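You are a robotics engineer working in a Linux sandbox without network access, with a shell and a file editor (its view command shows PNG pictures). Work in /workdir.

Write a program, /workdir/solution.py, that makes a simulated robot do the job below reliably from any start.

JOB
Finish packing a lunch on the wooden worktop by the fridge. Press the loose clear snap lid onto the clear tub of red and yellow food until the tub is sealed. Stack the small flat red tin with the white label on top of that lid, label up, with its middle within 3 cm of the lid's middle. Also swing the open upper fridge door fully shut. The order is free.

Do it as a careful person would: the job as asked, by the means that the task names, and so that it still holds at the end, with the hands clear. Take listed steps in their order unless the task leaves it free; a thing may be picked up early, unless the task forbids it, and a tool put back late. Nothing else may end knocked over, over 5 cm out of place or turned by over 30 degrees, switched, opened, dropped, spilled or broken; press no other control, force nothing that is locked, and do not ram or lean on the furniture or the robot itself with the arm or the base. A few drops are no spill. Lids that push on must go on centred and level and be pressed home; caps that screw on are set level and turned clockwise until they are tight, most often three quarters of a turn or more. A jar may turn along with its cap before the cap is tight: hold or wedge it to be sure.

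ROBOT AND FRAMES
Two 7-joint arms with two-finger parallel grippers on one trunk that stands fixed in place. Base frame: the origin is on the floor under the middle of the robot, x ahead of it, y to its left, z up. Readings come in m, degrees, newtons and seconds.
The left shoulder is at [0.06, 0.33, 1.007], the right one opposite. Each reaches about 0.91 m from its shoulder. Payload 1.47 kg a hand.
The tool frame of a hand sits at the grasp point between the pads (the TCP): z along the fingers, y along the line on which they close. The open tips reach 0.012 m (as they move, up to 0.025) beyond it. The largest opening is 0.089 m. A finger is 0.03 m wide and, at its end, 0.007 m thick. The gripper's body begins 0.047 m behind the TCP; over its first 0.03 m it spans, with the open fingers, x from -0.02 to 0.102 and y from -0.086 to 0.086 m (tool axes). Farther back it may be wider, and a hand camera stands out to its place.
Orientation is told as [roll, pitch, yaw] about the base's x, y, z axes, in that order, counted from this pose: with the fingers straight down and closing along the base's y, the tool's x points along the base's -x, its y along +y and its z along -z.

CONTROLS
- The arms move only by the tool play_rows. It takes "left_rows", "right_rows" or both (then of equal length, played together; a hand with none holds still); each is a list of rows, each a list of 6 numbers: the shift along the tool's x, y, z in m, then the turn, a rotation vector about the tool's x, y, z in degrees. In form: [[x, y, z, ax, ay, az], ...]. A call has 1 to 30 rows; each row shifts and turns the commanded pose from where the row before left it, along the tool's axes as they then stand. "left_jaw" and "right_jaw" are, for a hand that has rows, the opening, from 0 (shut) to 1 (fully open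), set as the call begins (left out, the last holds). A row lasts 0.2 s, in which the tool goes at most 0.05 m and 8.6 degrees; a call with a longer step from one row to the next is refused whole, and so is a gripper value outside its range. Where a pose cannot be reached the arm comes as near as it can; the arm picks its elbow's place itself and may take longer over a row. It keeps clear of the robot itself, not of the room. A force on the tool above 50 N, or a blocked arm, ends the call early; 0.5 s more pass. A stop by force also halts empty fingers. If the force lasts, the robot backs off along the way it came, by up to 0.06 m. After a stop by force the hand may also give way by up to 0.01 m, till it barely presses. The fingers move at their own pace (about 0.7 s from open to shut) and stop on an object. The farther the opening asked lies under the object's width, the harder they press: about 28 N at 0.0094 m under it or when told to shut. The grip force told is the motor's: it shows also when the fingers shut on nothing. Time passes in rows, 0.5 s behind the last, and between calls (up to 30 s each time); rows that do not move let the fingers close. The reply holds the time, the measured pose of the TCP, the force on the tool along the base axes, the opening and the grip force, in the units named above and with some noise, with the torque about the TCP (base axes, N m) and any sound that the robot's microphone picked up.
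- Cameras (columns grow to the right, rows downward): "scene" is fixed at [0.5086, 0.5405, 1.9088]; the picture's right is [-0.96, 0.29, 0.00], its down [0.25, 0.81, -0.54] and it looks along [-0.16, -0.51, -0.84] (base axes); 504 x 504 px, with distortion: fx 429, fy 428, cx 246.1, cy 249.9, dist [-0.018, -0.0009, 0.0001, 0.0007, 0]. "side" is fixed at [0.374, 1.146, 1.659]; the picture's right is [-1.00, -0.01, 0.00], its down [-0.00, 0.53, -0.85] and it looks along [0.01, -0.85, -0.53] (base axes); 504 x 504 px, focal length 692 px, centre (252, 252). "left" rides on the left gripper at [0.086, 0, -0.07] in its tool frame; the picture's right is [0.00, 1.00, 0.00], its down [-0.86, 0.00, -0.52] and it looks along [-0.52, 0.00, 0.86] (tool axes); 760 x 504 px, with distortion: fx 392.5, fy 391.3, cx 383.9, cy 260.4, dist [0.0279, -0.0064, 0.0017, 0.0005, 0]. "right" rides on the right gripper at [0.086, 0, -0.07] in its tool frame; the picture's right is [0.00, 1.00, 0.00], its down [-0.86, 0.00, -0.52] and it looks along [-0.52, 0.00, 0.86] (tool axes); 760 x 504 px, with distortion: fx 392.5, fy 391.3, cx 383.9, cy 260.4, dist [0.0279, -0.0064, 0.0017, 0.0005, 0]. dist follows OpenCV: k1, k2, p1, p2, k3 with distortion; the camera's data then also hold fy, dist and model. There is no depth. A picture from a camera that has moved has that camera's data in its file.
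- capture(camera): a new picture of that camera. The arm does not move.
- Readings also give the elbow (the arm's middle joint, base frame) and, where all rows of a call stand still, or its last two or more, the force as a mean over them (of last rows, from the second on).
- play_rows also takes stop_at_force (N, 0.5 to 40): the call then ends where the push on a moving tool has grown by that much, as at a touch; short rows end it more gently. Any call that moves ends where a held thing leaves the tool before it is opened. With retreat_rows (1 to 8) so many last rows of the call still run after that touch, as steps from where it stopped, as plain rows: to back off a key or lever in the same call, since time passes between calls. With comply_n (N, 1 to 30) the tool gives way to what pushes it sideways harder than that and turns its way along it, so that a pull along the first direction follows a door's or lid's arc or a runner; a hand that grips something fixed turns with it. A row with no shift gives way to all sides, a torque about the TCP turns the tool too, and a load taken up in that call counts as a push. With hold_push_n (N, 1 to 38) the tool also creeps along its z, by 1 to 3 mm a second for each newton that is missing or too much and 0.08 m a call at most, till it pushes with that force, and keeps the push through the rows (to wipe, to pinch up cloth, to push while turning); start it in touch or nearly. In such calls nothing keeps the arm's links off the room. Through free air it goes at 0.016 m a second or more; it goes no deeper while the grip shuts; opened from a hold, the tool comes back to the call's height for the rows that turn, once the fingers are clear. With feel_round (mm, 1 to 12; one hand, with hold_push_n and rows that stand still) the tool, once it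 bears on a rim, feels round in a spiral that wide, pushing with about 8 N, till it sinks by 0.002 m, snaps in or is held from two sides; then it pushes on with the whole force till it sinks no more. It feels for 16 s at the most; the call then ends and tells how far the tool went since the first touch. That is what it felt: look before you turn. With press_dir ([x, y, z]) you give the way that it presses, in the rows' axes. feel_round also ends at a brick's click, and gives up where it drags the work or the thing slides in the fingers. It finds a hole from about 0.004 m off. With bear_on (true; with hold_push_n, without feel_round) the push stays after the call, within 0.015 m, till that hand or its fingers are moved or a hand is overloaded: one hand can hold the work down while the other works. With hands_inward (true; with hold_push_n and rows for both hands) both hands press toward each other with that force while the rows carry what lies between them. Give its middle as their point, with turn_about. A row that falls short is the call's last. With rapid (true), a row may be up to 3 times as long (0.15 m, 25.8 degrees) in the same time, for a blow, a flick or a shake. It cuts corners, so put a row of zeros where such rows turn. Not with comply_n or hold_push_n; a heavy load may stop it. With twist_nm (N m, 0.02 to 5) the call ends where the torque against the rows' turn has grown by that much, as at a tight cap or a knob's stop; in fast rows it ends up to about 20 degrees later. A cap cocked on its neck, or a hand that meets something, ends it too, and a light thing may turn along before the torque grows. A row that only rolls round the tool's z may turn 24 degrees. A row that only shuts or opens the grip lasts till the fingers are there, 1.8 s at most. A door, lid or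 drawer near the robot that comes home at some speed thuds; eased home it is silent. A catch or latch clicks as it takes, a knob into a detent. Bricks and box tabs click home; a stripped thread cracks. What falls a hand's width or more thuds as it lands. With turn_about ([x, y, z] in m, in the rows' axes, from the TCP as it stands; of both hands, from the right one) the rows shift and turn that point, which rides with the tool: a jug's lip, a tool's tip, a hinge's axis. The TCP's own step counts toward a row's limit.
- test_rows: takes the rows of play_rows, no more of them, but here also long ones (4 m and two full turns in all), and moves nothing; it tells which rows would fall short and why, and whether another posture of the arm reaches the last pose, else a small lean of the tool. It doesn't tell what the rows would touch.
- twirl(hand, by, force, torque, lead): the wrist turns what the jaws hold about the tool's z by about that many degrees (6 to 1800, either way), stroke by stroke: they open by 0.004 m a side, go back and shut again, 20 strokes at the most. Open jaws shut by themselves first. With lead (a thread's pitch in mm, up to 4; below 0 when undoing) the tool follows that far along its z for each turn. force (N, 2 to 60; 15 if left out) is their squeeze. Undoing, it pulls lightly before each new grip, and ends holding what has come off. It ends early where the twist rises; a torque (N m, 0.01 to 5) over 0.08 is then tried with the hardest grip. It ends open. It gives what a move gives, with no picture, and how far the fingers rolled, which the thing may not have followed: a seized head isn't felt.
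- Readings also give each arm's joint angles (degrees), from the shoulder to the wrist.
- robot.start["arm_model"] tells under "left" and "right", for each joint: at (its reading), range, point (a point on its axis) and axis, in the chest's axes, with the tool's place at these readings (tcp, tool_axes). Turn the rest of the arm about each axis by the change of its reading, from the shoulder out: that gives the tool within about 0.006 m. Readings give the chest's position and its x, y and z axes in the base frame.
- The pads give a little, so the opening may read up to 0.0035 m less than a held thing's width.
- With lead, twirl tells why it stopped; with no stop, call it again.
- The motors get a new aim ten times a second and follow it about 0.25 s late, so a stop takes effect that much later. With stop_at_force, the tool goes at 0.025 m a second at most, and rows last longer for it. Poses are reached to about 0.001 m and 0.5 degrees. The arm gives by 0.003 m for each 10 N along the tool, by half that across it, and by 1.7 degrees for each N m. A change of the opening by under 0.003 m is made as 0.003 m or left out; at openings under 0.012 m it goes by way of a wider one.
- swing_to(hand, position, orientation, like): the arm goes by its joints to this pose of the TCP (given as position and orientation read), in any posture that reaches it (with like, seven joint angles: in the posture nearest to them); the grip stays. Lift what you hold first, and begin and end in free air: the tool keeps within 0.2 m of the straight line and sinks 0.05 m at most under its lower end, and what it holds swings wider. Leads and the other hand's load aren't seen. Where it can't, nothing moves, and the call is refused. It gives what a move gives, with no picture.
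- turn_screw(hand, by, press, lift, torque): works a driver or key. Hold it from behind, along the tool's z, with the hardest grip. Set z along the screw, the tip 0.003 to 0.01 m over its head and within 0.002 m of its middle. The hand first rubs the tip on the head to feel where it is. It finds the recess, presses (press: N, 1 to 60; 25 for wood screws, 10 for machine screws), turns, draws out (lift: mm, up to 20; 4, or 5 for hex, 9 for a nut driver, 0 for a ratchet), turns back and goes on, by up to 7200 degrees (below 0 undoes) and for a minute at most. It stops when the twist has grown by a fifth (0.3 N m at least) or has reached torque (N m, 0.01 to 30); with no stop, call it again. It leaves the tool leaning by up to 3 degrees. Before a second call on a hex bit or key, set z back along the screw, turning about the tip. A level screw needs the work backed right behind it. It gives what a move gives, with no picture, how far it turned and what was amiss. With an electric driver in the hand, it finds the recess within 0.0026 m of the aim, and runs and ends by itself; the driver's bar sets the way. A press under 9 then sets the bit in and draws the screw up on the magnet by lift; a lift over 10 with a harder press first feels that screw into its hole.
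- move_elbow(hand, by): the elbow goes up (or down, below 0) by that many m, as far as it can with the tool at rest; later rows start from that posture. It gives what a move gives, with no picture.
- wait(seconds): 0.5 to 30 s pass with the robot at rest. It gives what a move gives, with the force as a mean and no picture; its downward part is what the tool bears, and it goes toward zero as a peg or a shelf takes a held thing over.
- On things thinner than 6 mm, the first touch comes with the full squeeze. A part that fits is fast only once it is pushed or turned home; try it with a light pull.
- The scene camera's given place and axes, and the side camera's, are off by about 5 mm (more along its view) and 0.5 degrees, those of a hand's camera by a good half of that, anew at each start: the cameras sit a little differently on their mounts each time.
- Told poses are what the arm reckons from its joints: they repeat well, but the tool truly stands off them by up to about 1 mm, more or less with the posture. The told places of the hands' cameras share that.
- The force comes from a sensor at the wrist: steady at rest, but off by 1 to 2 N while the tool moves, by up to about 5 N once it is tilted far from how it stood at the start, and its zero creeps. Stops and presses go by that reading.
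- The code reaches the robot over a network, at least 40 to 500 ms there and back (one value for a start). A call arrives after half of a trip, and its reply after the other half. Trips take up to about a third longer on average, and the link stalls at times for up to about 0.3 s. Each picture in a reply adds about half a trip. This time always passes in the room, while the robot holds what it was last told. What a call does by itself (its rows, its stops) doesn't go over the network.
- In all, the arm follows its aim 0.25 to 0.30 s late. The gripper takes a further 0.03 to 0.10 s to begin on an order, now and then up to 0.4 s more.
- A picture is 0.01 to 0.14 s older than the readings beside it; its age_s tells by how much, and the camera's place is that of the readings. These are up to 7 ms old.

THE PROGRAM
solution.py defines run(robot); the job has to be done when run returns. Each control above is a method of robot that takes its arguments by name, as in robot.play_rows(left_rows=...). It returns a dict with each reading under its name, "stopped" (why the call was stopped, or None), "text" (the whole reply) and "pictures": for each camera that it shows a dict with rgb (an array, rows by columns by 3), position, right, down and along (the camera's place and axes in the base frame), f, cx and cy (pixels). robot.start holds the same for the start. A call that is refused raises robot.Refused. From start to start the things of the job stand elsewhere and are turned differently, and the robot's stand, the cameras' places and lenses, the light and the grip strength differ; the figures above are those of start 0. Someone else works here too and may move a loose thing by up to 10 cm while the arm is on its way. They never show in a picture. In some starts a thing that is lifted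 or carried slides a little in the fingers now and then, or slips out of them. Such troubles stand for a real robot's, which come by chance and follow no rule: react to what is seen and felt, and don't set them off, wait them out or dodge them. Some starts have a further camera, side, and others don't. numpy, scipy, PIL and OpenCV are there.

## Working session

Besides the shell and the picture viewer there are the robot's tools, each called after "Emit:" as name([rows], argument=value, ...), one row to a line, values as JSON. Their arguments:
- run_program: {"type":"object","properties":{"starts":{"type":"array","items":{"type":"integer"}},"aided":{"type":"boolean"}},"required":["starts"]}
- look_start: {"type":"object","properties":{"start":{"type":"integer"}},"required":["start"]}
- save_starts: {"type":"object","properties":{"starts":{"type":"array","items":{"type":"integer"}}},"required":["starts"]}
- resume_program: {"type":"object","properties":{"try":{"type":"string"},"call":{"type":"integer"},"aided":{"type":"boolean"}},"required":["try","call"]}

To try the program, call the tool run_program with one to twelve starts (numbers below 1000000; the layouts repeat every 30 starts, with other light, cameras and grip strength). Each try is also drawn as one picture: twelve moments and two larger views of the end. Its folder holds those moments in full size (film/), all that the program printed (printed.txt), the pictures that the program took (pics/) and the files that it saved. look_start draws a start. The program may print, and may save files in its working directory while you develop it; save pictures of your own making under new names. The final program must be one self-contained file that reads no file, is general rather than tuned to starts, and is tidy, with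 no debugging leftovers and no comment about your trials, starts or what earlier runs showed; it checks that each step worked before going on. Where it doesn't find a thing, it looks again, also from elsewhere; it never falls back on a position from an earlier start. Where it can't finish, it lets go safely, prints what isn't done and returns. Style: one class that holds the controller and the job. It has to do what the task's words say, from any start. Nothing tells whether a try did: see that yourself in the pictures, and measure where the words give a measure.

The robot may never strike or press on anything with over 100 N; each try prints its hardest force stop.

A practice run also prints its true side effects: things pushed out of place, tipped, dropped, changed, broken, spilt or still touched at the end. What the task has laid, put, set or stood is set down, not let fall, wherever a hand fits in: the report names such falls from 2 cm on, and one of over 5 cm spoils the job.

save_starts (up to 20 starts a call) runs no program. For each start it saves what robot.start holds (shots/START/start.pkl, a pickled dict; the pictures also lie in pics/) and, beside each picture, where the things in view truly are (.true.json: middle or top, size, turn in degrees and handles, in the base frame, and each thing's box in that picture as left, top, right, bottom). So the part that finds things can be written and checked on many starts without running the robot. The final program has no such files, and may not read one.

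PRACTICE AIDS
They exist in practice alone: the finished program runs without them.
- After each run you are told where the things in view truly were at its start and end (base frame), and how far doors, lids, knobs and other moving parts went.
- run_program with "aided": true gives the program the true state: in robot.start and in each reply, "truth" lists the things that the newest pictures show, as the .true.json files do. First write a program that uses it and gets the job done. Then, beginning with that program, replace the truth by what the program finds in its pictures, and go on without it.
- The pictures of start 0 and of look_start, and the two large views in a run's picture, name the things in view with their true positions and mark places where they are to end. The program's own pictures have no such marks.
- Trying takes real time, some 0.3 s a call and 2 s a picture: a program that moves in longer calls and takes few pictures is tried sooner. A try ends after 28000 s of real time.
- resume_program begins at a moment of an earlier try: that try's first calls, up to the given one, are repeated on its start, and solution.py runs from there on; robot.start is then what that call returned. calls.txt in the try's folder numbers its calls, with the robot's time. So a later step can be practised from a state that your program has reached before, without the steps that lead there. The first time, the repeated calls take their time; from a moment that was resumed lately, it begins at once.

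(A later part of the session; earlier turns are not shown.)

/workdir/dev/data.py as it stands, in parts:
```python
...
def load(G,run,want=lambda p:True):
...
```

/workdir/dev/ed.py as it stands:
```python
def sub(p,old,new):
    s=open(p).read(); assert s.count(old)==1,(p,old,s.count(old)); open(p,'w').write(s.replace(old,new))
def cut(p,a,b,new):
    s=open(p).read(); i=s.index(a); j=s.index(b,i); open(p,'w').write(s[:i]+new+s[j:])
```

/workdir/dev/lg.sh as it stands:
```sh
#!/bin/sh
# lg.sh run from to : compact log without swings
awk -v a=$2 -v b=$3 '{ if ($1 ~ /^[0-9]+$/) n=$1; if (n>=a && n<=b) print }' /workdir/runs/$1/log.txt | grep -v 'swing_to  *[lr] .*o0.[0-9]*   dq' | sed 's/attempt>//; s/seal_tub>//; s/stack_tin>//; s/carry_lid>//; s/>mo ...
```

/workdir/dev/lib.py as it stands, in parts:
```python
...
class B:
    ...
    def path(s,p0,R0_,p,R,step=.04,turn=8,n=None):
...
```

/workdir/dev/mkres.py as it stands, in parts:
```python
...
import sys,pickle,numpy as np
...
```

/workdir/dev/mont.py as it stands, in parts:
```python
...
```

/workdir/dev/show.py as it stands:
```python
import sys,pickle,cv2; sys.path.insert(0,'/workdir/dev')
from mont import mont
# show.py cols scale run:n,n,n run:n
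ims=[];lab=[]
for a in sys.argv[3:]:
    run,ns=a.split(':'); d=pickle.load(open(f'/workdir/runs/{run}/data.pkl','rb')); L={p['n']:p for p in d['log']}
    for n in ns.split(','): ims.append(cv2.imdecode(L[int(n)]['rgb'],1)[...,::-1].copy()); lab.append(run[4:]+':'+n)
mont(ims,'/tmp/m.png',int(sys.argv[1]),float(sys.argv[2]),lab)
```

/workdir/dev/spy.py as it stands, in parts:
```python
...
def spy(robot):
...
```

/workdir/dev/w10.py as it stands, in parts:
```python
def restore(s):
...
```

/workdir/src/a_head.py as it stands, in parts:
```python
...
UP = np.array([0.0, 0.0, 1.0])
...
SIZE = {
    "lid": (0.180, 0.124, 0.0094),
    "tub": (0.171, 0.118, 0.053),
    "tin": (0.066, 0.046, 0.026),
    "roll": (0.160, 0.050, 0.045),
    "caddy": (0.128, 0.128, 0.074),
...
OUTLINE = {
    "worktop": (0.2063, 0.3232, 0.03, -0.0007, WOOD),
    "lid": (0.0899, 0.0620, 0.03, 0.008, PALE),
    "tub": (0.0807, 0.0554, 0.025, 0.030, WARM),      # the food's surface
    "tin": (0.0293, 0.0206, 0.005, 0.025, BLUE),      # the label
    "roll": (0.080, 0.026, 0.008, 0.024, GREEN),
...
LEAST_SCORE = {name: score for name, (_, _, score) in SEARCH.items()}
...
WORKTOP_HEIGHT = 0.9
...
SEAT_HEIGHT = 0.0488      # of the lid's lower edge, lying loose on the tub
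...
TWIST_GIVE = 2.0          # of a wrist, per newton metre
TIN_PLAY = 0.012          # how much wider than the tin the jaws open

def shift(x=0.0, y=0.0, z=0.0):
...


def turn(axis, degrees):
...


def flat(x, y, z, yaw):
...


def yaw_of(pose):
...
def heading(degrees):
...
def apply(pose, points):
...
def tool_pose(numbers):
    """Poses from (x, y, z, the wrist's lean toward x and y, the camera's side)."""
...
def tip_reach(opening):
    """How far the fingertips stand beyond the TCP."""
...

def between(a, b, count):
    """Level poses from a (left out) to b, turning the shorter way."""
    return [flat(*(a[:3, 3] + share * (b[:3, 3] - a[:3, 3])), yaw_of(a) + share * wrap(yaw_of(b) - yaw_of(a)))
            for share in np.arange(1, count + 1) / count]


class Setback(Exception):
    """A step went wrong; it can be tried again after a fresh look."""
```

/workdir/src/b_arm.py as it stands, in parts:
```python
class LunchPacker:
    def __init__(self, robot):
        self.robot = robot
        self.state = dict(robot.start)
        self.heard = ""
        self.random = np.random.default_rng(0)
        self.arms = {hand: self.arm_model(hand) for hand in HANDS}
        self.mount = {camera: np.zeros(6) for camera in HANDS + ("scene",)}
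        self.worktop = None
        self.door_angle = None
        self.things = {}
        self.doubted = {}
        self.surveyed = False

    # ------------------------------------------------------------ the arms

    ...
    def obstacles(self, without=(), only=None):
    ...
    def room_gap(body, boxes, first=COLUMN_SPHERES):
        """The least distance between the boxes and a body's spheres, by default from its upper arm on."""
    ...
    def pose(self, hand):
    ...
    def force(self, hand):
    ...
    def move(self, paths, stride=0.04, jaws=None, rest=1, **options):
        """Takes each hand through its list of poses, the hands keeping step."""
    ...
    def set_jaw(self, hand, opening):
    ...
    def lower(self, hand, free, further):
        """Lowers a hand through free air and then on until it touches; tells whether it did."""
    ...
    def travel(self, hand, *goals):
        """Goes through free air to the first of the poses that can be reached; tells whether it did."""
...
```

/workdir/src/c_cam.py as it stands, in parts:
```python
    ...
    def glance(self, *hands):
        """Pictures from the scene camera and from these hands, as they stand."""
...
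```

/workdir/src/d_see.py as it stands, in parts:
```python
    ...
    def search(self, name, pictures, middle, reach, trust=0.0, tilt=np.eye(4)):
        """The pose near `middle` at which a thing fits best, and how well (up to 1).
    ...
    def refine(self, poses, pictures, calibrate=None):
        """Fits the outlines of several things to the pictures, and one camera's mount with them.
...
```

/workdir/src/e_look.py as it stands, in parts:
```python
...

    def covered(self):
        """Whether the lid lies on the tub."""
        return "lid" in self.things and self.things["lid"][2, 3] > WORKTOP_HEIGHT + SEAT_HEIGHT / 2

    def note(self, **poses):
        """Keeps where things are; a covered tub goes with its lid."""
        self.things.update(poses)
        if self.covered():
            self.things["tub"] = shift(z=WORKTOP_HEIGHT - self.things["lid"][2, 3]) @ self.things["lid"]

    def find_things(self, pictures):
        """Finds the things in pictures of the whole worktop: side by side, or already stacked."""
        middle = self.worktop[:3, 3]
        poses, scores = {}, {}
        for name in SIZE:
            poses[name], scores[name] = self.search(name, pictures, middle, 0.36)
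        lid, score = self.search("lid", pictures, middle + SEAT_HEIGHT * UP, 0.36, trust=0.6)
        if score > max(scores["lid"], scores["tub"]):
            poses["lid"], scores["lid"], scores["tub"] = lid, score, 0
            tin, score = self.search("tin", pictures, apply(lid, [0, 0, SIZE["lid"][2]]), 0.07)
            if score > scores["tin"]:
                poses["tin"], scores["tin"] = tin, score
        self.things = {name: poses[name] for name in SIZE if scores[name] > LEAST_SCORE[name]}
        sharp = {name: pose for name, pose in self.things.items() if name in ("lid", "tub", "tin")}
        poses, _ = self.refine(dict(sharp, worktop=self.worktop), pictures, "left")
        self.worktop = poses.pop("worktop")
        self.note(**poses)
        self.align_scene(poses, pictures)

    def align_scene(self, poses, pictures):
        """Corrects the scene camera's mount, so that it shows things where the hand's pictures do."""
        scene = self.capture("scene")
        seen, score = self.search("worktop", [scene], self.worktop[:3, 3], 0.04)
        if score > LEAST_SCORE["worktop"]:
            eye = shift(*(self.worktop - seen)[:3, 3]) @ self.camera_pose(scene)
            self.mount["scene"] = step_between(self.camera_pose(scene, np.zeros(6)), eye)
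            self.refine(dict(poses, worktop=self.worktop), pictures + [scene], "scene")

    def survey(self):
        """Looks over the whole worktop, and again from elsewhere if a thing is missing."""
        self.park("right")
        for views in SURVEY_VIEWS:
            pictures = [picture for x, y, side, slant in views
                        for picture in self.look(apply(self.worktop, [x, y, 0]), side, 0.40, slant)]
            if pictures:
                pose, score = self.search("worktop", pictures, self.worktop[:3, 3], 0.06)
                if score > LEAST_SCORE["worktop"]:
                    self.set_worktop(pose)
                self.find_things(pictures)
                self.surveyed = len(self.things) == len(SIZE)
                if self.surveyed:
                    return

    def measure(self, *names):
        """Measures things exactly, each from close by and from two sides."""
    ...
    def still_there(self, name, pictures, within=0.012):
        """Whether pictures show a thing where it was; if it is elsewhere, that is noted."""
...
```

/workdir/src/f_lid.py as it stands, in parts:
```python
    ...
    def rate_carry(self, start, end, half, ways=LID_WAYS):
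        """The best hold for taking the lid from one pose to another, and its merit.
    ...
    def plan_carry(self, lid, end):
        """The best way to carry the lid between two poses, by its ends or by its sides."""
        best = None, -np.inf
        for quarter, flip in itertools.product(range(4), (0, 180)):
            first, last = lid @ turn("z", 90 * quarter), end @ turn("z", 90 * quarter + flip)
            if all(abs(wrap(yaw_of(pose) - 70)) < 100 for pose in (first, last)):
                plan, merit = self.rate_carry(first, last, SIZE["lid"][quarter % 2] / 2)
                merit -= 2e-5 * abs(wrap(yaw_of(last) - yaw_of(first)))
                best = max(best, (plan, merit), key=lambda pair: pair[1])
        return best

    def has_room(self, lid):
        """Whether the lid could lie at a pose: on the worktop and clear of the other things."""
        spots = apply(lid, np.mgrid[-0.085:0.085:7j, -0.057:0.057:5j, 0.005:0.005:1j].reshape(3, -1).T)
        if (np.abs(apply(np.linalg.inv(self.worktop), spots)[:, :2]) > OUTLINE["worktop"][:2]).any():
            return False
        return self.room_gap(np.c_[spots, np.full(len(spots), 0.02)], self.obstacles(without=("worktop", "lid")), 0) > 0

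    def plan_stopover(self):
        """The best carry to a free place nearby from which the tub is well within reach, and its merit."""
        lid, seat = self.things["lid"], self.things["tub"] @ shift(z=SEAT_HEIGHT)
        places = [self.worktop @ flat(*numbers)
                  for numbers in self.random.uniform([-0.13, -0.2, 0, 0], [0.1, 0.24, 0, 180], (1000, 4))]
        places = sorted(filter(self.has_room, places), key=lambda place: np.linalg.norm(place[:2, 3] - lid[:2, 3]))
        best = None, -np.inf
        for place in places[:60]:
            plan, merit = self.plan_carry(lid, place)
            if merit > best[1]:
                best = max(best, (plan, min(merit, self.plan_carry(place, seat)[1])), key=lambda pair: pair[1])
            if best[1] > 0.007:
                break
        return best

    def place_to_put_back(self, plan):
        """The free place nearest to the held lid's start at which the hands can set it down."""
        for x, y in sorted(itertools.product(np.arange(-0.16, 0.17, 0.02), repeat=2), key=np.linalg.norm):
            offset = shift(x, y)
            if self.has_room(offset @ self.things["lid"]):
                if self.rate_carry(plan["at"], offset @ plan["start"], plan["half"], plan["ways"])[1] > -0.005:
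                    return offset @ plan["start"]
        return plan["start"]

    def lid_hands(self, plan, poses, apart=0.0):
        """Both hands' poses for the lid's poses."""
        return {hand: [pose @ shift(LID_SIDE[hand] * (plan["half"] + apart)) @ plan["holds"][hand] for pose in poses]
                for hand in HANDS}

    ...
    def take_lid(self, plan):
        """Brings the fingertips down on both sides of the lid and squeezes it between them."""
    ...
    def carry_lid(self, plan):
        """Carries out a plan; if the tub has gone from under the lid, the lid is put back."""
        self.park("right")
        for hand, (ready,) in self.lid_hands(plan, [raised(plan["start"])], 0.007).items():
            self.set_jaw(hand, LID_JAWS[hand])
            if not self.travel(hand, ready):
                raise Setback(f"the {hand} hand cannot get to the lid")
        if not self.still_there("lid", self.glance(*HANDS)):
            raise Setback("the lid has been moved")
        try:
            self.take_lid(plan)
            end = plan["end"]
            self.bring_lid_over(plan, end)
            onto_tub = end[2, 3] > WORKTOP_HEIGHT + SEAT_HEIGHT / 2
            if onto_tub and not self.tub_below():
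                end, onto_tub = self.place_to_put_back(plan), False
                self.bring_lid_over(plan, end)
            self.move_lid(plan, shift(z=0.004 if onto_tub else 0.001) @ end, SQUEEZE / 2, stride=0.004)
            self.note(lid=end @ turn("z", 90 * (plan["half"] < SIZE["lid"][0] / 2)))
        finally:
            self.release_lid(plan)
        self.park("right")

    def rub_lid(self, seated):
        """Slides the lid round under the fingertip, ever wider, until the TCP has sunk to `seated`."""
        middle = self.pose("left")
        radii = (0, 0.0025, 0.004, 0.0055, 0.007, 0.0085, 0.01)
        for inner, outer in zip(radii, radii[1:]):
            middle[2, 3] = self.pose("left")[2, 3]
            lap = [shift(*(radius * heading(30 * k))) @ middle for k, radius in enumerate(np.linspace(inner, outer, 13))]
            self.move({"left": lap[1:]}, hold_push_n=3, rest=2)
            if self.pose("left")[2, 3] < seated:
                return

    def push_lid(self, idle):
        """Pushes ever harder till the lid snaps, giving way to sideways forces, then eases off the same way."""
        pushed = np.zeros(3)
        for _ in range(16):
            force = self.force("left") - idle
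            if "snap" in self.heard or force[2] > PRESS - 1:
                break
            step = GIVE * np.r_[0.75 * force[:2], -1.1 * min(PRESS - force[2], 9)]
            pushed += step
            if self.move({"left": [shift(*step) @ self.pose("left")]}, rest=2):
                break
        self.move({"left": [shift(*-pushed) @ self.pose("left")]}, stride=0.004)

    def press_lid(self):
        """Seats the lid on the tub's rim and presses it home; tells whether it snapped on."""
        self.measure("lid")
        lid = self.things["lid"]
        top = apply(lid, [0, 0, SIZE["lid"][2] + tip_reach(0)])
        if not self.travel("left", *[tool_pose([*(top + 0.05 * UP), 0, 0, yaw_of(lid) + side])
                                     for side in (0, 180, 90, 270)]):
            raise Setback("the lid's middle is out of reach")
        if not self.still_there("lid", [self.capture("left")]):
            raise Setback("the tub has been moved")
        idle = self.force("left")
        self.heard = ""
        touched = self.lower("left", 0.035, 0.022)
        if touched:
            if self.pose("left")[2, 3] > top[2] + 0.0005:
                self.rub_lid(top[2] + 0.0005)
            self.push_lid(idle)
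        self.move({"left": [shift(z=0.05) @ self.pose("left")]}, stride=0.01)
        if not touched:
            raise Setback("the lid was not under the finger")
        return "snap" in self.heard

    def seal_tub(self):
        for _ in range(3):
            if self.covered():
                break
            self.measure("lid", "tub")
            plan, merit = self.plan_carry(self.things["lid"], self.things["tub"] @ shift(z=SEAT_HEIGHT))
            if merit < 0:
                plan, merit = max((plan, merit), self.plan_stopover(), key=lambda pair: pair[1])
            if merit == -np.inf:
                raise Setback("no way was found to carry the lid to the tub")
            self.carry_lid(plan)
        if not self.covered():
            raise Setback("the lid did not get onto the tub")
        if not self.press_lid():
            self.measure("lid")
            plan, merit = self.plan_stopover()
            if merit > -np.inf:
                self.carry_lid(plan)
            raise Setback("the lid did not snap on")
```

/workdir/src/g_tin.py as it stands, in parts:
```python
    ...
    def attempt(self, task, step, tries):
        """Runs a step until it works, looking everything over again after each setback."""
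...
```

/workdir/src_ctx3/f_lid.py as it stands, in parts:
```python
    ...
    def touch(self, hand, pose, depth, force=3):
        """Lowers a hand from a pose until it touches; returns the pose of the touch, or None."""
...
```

```bash
cd /workdir && PYTHONPATH=dev python - <<'E'
from ed import *
cut('src/e_look.py','    def covered(self):','    def align_scene','''    def covered(self):
        """Whether the lid lies on the tub."""
        lid = self.things.get("lid")
        return lid is not None and is_level(lid) and lid[2, 3] > WORKTOP_HEIGHT + SEAT_HEIGHT / 2

    def note(self, **poses):
        """Keeps where things are; a covered tub goes with its lid."""
        self.things.update(poses)
        if self.covered():
            self.things["tub"] = shift(z=WORKTOP_HEIGHT - self.things["lid"][2, 3]) @ self.things["lid"]

    def find_leaning_lid(self, pictures):
        """The best pose and score for the lid with one edge on the worktop and the other on something."""
        rough, _ = self.search("lid", pictures, self.worktop[:3, 3] + SEAT_HEIGHT / 2 * UP, 0.36, trust=0.3)
        return best_of(self.search("lid", pictures, [*rough[:2, 3], WORKTOP_HEIGHT + 0.075 * heading(tilt)[1]],
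                                   0.04, trust=0.6, tilt=turn("z", side) @ turn("y", tilt))
                       for tilt in (12, 24, 36) for side in range(0, 360, 45))

    def find_things(self, pictures):
        """Finds the things in pictures of the whole worktop, side by side or stacked; tells whether it found all."""
        middle = self.worktop[:3, 3]
        found = {name: self.search(name, pictures, middle, 0.36) for name in SIZE}
        if self.lid_handled:
            found["lid"] = best_of([found["lid"], self.find_leaning_lid(pictures)])
            lid, score = self.search("lid", pictures, middle + SEAT_HEIGHT * UP, 0.36, trust=0.6)
            if score > found["lid"][1]:
                found["lid"] = found["tub"] = lid, score
                top = apply(lid, [0, 0, SIZE["lid"][2]])
                found["tin"] = best_of([found["tin"], self.search("tin", pictures, top, 0.07)])
        found = {name: pose for name, (pose, score) in found.items() if score > LEAST_SCORE[name]}
        self.note(**found)
        sharp = {name: pose for name, pose in found.items() if name in ("lid", "tin") or name == "tub" and not self.covered()}
        poses, _ = self.refine(dict(sharp, worktop=self.worktop), pictures, "left")
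        self.worktop = poses.pop("worktop")
        self.note(**poses)
        self.align_scene(poses, pictures)
        return len(found) == len(SIZE)

''')
sub('src/e_look.py','''                self.find_things(pictures)
                self.surveyed = len(self.things) == len(SIZE)
''','''                self.surveyed = self.find_things(pictures)
''')
sub('src/b_arm.py','''        self.surveyed = False
''','''        self.surveyed = False
        self.lid_handled = False
''')
sub('src/a_head.py','''def between(''','''def is_level(pose):
    return pose[2, 2] > 0.99


def best_of(pairs):
    """Of pairs of something and its score, the one that scores highest."""
    return max(pairs, key=lambda pair: pair[1])


def between(''')
sub('src/a_head.py','''TIN_PLAY =''','''NEARBY = sorted(itertools.product(np.arange(-0.16, 0.17, 0.02), repeat=2), key=np.linalg.norm)
TIN_PLAY =''')
sub('src/f_lid.py','best = max(best, (plan, merit), key=lambda pair: pair[1])','best = best_of([best, (plan, merit)])')
sub('src/f_lid.py','best = max(best, (plan, min(merit, self.plan_carry(place, seat)[1])), key=lambda pair: pair[1])','best = best_of([best, (plan, min(merit, self.plan_carry(place, seat)[1]))])')
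cut('src/f_lid.py','    def has_room','    def plan_stopover','''    def crowding(self, lid):
        """How many spots of the lid, lying at a pose, would be off the worktop or close to another thing."""
        spots = apply(lid, np.mgrid[-0.085:0.085:7j, -0.057:0.057:5j, 0.005:0.005:1j].reshape(3, -1).T)
        off = (np.abs(apply(np.linalg.inv(self.worktop), spots)[:, :2]) > OUTLINE["worktop"][:2]).any(1)
        spheres = np.insert(spots, 3, 0.02, axis=1)[:, None]
        return np.sum(off | (self.room_gap(spheres, self.obstacles(without=("worktop", "lid")), 0) < 0))

''')
sub('src/f_lid.py','places = sorted(filter(self.has_room, places), key=','places = sorted(itertools.filterfalse(self.crowding, places), key=')
cut('src/f_lid.py','        for x, y in sorted(itertools.product','    def lid_hands','''        for offset in itertools.starmap(shift, NEARBY):
            if not self.crowding(offset @ self.things["lid"]):
                if self.rate_carry(plan["at"], offset @ plan["start"], plan["half"], plan["ways"])[1] > -0.005:
                    return offset @ plan["start"]
        return plan["start"]

    def plan_slide(self):
        """The shortest slide, never uphill, to a free place where both hands can take the lid."""
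        lid = self.things["lid"]
        level = flat(*lid[:2, 3], WORKTOP_HEIGHT, yaw_of(lid))
        for offset in NEARBY[1:]:
            way = between(level, shift(*offset) @ level, 5)
            if (lid[:2, 2] @ offset >= 0 and not self.crowding(way[-1])
                    and max(map(self.crowding, way)) <= self.crowding(level) and self.plan_carry(way[-1], way[-1])[1] > 0):
                return shift(*offset)
        raise Setback("no way was found to get at the lid")

''')
sub('src/f_lid.py','''        try:
            self.take_lid(plan)
''','''        self.lid_handled = True
        try:
            self.take_lid(plan)
''')
cut('src/f_lid.py','    def rub_lid','    def push_lid','''    def point_at_lid(self, spot):
        """Holds the shut left hand 0.05 over a spot on the lid's top; gives the TCP's height when it will touch."""
        lid = self.things["lid"]
        tcp = apply(lid, [*spot, SIZE["lid"][2]]) + tip_reach(0) * UP
        self.set_jaw("left", 0)
        if not self.travel("left", *[tool_pose([*(tcp + 0.05 * UP), 0, 0, yaw_of(lid) + side]) for side in (0, 180, 90, 270)]):
            raise Setback("the left hand cannot get over the lid")
        return tcp[2]

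    def slide_lid(self):
        """Drags a lid that leans on something, or that the hands cannot get at, to a free place."""
        lid, slide = self.things["lid"], self.plan_slide()
        self.point_at_lid(-0.035 * lid[2, :2] / max(np.linalg.norm(lid[2, :2]), 0.1))    # on its low side
        if self.lower("left", 0.02, 0.05):
            self.move({"left": [slide @ self.pose("left")]}, stride=0.002, hold_push_n=3)
        self.move({"left": [shift(z=0.08) @ self.pose("left")]}, stride=0.015)
        self.survey()

    def rub_lid(self, seated):
        """Slides the lid round under the fingertip, ever wider, until the TCP has sunk to `seated`."""
        middle = self.pose("left")
        radii = (0, 0.0025, 0.004, 0.0055, 0.007, 0.0085, 0.01)
        for inner, outer in zip(radii, radii[1:]):
            middle[2, 3] = self.pose("left")[2, 3]
            lap = [shift(*(radius * heading(30 * k))) @ middle for k, radius in enumerate(np.linspace(inner, outer, 13))]
            self.move({"left": lap[1:]}, hold_push_n=3, rest=2)
            if self.pose("left")[2, 3] < seated:
                return

''')
s=open('src/f_lid.py').read(); s=s[:s.index('    def press_lid')]+'''    def press_lid(self):
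        """Seats the lid on the tub's rim and presses it home; tells whether it snapped on."""
        self.measure("lid")
        top = self.point_at_lid((0, 0))
        if not self.still_there("lid", self.glance("left")):
            raise Setback("the tub has been moved")
        idle, seated = self.force("left"), WORKTOP_HEIGHT + SEAT_HEIGHT + SIZE["lid"][2] + tip_reach(0) + 0.0005
        self.heard = ""
        touched = self.lower("left", 0.035, 0.025)
        if touched:
            self.rub_lid(seated)
            self.note(lid=shift(z=self.pose("left")[2, 3] + 0.0005 - top) @ self.things["lid"])
            self.push_lid(idle)
        self.move({"left": [shift(z=0.05) @ self.pose("left")]}, stride=0.01)
        if not touched:
            raise Setback("the lid was not under the finger")
        return "snap" in self.heard

    def put_lid_on(self):
        """Gets the lid onto the tub, by way of a better place if need be."""
        for _ in range(5):
            plan, merit = None, -np.inf
            if self.covered():
                return
            if "lid" not in self.things or is_level(self.things["lid"]):
                self.measure("lid", "tub")
                plan, merit = self.plan_carry(self.things["lid"], self.things["tub"] @ shift(z=SEAT_HEIGHT))
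                if merit < 0:
                    plan, merit = best_of([(plan, merit), self.plan_stopover()])
            if merit > -np.inf:
                self.carry_lid(plan)
            else:
                self.slide_lid()
        if not self.covered():
            raise Setback("the lid did not get onto the tub")

    def seal_tub(self):
        self.put_lid_on()
        if not (self.press_lid() or self.press_lid()):
            self.measure("lid")
            plan, merit = self.plan_stopover()
            if merit > -np.inf:
                self.carry_lid(plan)
            raise Setback("the lid did not snap on")
'''
open('src/f_lid.py','w').write(s)
E
(python dev/mkres.py 029_start127 70; cat <<'E'
def run(robot):
    r,s=spy(robot); restore(s); s.surveyed=False; s.lid_handled=True
    try: s.attempt('seal',s.seal_tub,3)
    finally: pickle.dump(dict(start=dict(robot.start),log=r.log,truth=r.T),open('data.pkl','wb'))
E
) > dev/w10.py; ./build.sh w10
cat > dev/t29.py <<'E'
import sys; sys.path.insert(0,'dev')
import pickle
d=pickle.load(open(f'runs/{sys.argv[1]}/data.pkl','rb')); print(list(d['start'].keys()))
E
```

```text
(no output)
```

Emit:
resume_program(try="029_start127", call=64, aided=true)

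```text
start 127: the program ran to its end; ended at 1073 s after 305 calls; force stops 0; side effects: none; picture: runs/034_start127/film.png
truly, at the start (base frame, m): fridge door middle [0.669, -0.622, 1.262], turned to 35.0 degrees (shut 0.0, open 112.0); food tub middle [0.453, 0.199, 0.927], turned -53.0 degrees; tea tin middle [0.602, 0.094, 0.913], turned -101.0 degrees; lid middle [0.332, 0.332, 0.905], turned 45.0 degrees; caddy lid middle [0.757, 0.218, 0.968], turned 45.0 degrees; bin bag roll middle [0.63, 0.36, 0.922], turned 135.0 degrees
truly, at the end (base frame, m): fridge door middle [0.755, -0.471, 1.262], turned to 0.0 degrees (shut 0.0, open 112.0); food tub middle [0.455, 0.198, 0.927], turned -52.0 degrees; tea tin middle [0.602, 0.094, 0.913], turned -101.0 degrees; lid middle [0.355, 0.282, 0.932], turned 56.0 degrees; bin bag roll middle [0.63, 0.36, 0.922], turned 135.0 degrees; caddy lid middle [0.757, 0.218, 0.968], turned 45.0 degrees; tea bag caddy middle [0.757, 0.218, 0.931], turned 45.0 degrees; utensil unit top drawer middle [0.505, 0.346, 0.767], slid to 0.0 (shut 0.0, open 0.384)
truly, parts that move: fridge door turns from 0 (shut) to 112 (open) degrees: 35 at the start, 0 to 35 on the way, 0 at the end; utensil unit top drawer slides from 0 (shut) to 384 (open) mm: 0 at the start, 0 to 0 on the way, 0 at the end; utensil unit middle drawer slides from 0 (shut) to 384 (open) mm: 0 at the start, 0 to 0 on the way, 0 at the end
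Setback (seal): the lid did not get onto the tub
Setback (seal): the lid did not get onto the tub
NOT DONE (seal): the lid did not get onto the tub
```

```bash
cd /workdir && sh dev/lg.sh 034_start127 1 50 150 | grep -v "search lid\|search [rcwt]\|align\|refine"; grep -c . runs/034_start127/log.txt; python dev/show.py 3 0.6 034_start127:$(grep 'look>capture' runs/034_start127/log.txt | cut -d' ' -f1 | sed -n '1p;3p;6p' | tr '\n' ',' | sed 's/,$//')
```

```text
4 t130 survey>look>set_jaw  l [0.3989,0.3743,1.062] F[-0.2,-0.3,0.1] o0.0000   
7 survey>look left tub [0.453,0.199,0.927] -53.0 t0 tin [0.602,0.094,0.913] -101.0 t0 lid [0.387,0.277,0.945] 82.0 t25 [0.895,0.995]
9 survey>look left tub [0.453,0.199,0.927] -53.0 t0 tin [0.602,0.094,0.913] -101.0 t0 lid [0.387,0.277,0.945] 82.0 t25 [0.895,0.995]
12 survey>look left tub [0.453,0.199,0.927] -53.0 t0 tin [0.602,0.094,0.913] -101.0 t0 lid [0.387,0.277,0.945] 82.0 t25 [0.895,0.995]
17 survey>look left tub [0.453,0.199,0.927] -53.0 t0 tin [0.602,0.094,0.913] -101.0 t0 lid [0.387,0.277,0.945] 82.0 t25 [0.895,0.995]
21 survey>look left tub [0.453,0.199,0.927] -53.0 t0 tin [0.602,0.094,0.913] -101.0 t0 lid [0.387,0.277,0.945] 82.0 t25 [0.895,0.995]
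25 survey>look left tub [0.453,0.199,0.927] -53.0 t0 tin [0.602,0.094,0.913] -101.0 t0 lid [0.387,0.277,0.945] 82.0 t25 [0.895,0.995]
29 survey>look left tub [0.453,0.199,0.927] -53.0 t0 tin [0.602,0.094,0.913] -101.0 t0 lid [0.387,0.277,0.945] 82.0 t25 [0.895,0.995]
33 t215 put_lid_on>slide_lid>lower  l [0.364,0.3005,0.9772] F[-0.1,-0.6,0.3] o0.0000   
34 t217 put_lid_on>slide_lid>lower {'stop_at_force': 3} l [0.3639,0.3007,0.9648] F[-0.7,-0.3,0.8] o0.0000 STOP 5 (left hand)
35 t224 put_lid_on>slide_lid {'hold_push_n': 3} l [0.3341,0.35,0.9421] F[-0.2,-0.5,0.1] o0.0000   
36 t230 put_lid_on>slide_lid {'hold_push_n': 3} l [0.3057,0.3975,0.9244] F[1.0,-2.0,3.1] o0.0000   
37 t232 put_lid_on>slide_lid  l [0.3062,0.3976,1.0028] F[-0.2,-0.4,0.4] o0.0000   
41 put_lid_on>slide_lid>survey>look left tub [0.453,0.199,0.927] -53.0 t0 tin [0.602,0.094,0.913] -101.0 t0 lid [0.359,0.283,0.936] 72.0 t24 [0.896,0.
43 put_lid_on>slide_lid>survey>look left tub [0.453,0.199,0.927] -53.0 t0 tin [0.602,0.094,0.913] -101.0 t0 lid [0.359,0.283,0.936] 72.0 t24 [0.896,0.
46 put_lid_on>slide_lid>survey>look left tub [0.453,0.199,0.927] -53.0 t0 tin [0.602,0.094,0.913] -101.0 t0 lid [0.359,0.283,0.936] 72.0 t24 [0.896,0.
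50 t271 put_lid_on>slide_lid>lower  l [0.3348,0.3078,0.9801] F[0.1,-0.7,0.6] o0.0000   
970
```

View /tmp/m.png

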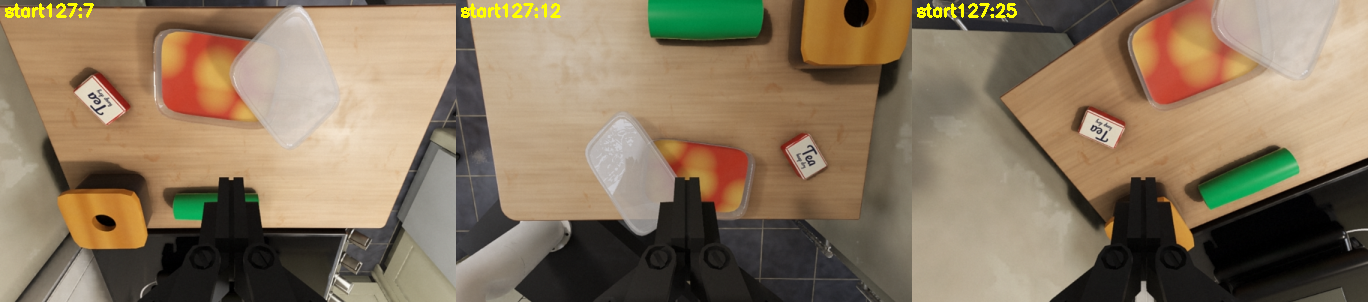

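```bash
cd /workdir && sh dev/lg.sh 034_start127 12 14 150 | grep -v "search lid" | head -9; sh dev/lg.sh 034_start127 50 130 130 | grep "slide_lid \|slide_lid>lower {\|refine lid.*worktop\|align" | sed 's/tin \[.*\] -101.0 t0//; s/put_lid_on>slide_lid//; s/c0.* tub.*//' | head -24
```

```text
12 survey>look left tub [0.453,0.199,0.927] -53.0 t0 tin [0.602,0.094,0.913] -101.0 t0 lid [0.387,0.277,0.945] 82.0 t25 [0.895,0.995]
   # search worktop [0.5157 0.2999 0.9   ] 45.5 score 0.53
   # search tub [0.4527 0.2009 0.9   ] 127.8 score 0.61
   # search tin [0.6037 0.0949 0.9   ] 79.5 score 0.78
   # search roll [0.6297 0.3659 0.9   ] 135.4 score 0.89
   # search caddy [0.7527 0.2189 0.9   ] 44.2 score 0.68
   # refine tub [0.4519 0.2003 0.9   ] 127.4 c0.77 tin [0.5988 0.0951 0.9   ] 78.8 c0.99 worktop [0.5156 0.3002 0.9   ] 45.0 c0.86
13 survey>find_things>align_scene scene tub [0.453,0.199,0.927] -53.0 t0 tin [0.602,0.094,0.913] -101.0 t0 lid [0.387,0.277,0.945] 82.0 t25 [0.895,0.9
   # search worktop [0.5156 0.3002 0.9   ] 45.5 score 0.49
51 t274 >lower {'stop_at_force': 3} l [0.3356,0.3077,0.9528] F[0.0,0.0,1.6] o0.0000 STOP 9 (left hand)
52 t281  {'hold_push_n': 3} l [0.3102,0.3617,0.9295] F[0.0,-0.3,0.5] o0.0000   
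53 t285  {'hold_push_n': 3} l [0.298,0.3883,0.9242] F[-0.1,-2.3,3.9] o0.0000   
54 t287   l [0.2978,0.3886,1.0032] F[-0.1,-0.3,0.4] o0.0000   
64 >survey>find_things>align_scene scene tub [0.453,0.199,0.927] -53.0 t0  li
68 t326 >lower {'stop_at_force': 3} l [0.3319,0.3094,0.9511] F[0.4,-0.5,0.8] o0.0000 STOP 8 (left hand)
69 t333  {'hold_push_n': 3} l [0.3051,0.3626,0.9263] F[0.0,-0.3,0.2] o0.0000   
70 t337  {'hold_push_n': 3} l [0.2911,0.3886,0.9241] F[0.2,-0.6,1.2] o0.0000   
71 t339   l [0.2914,0.3895,1.0035] F[0.1,-0.5,0.2] o0.0000   
81 >survey>find_things>align_scene scene tub [0.453,0.199,0.927] -53.0 t0  li
85 t379 >lower {'stop_at_force': 3} l [0.3292,0.3053,0.9495] F[0.2,-0.4,0.6] o0.0000 STOP 9 (left hand)
86 t386  {'hold_push_n': 3} l [0.314,0.3635,0.9275] F[0.0,-0.4,0.3] o0.0000   
87 t389  {'hold_push_n': 3} l [0.3089,0.3868,0.9241] F[-0.9,-2.3,3.1] o0.0000   
88 t392   l [0.3087,0.3872,1.0032] F[0.1,-0.5,0.3] o0.0000   
98 >survey>find_things>align_scene scene tub [0.454,0.199,0.927] -52.0 t0  li
102 t432 >lower {'stop_at_force': 3} l [0.3318,0.3062,0.9493] F[0.0,-0.5,1.5] o0.0000 STOP 9 (left hand)
103 t439  {'hold_push_n': 3} l [0.318,0.3648,0.9268] F[-0.1,-0.5,0.4] o0.0000   
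104 t442  {'hold_push_n': 3} l [0.3125,0.3876,0.9243] F[-0.5,-0.9,3.1] o0.0000   
105 t444   l [0.3132,0.3876,1.0036] F[-0.1,-0.2,0.7] o0.0000   
115 >survey>find_things>align_scene scene tub [0.454,0.198,0.927] -52.0 t0  l
125 survey>find_things>align_scene scene tub [0.454,0.198,0.927] -52.0 t0  lid [0.355,0.282,0.932
129 t520 >lower {'stop_at_force': 3} l [0.3317,0.3061,0.9486] F[-0.4,0.0,1.7] o0.0000 STOP 8 (left hand)
130 t527  {'hold_push_n': 3} l [0.3178,0.3641,0.9266] F[-0.1,-0.3,0.7] o0.0000   
```

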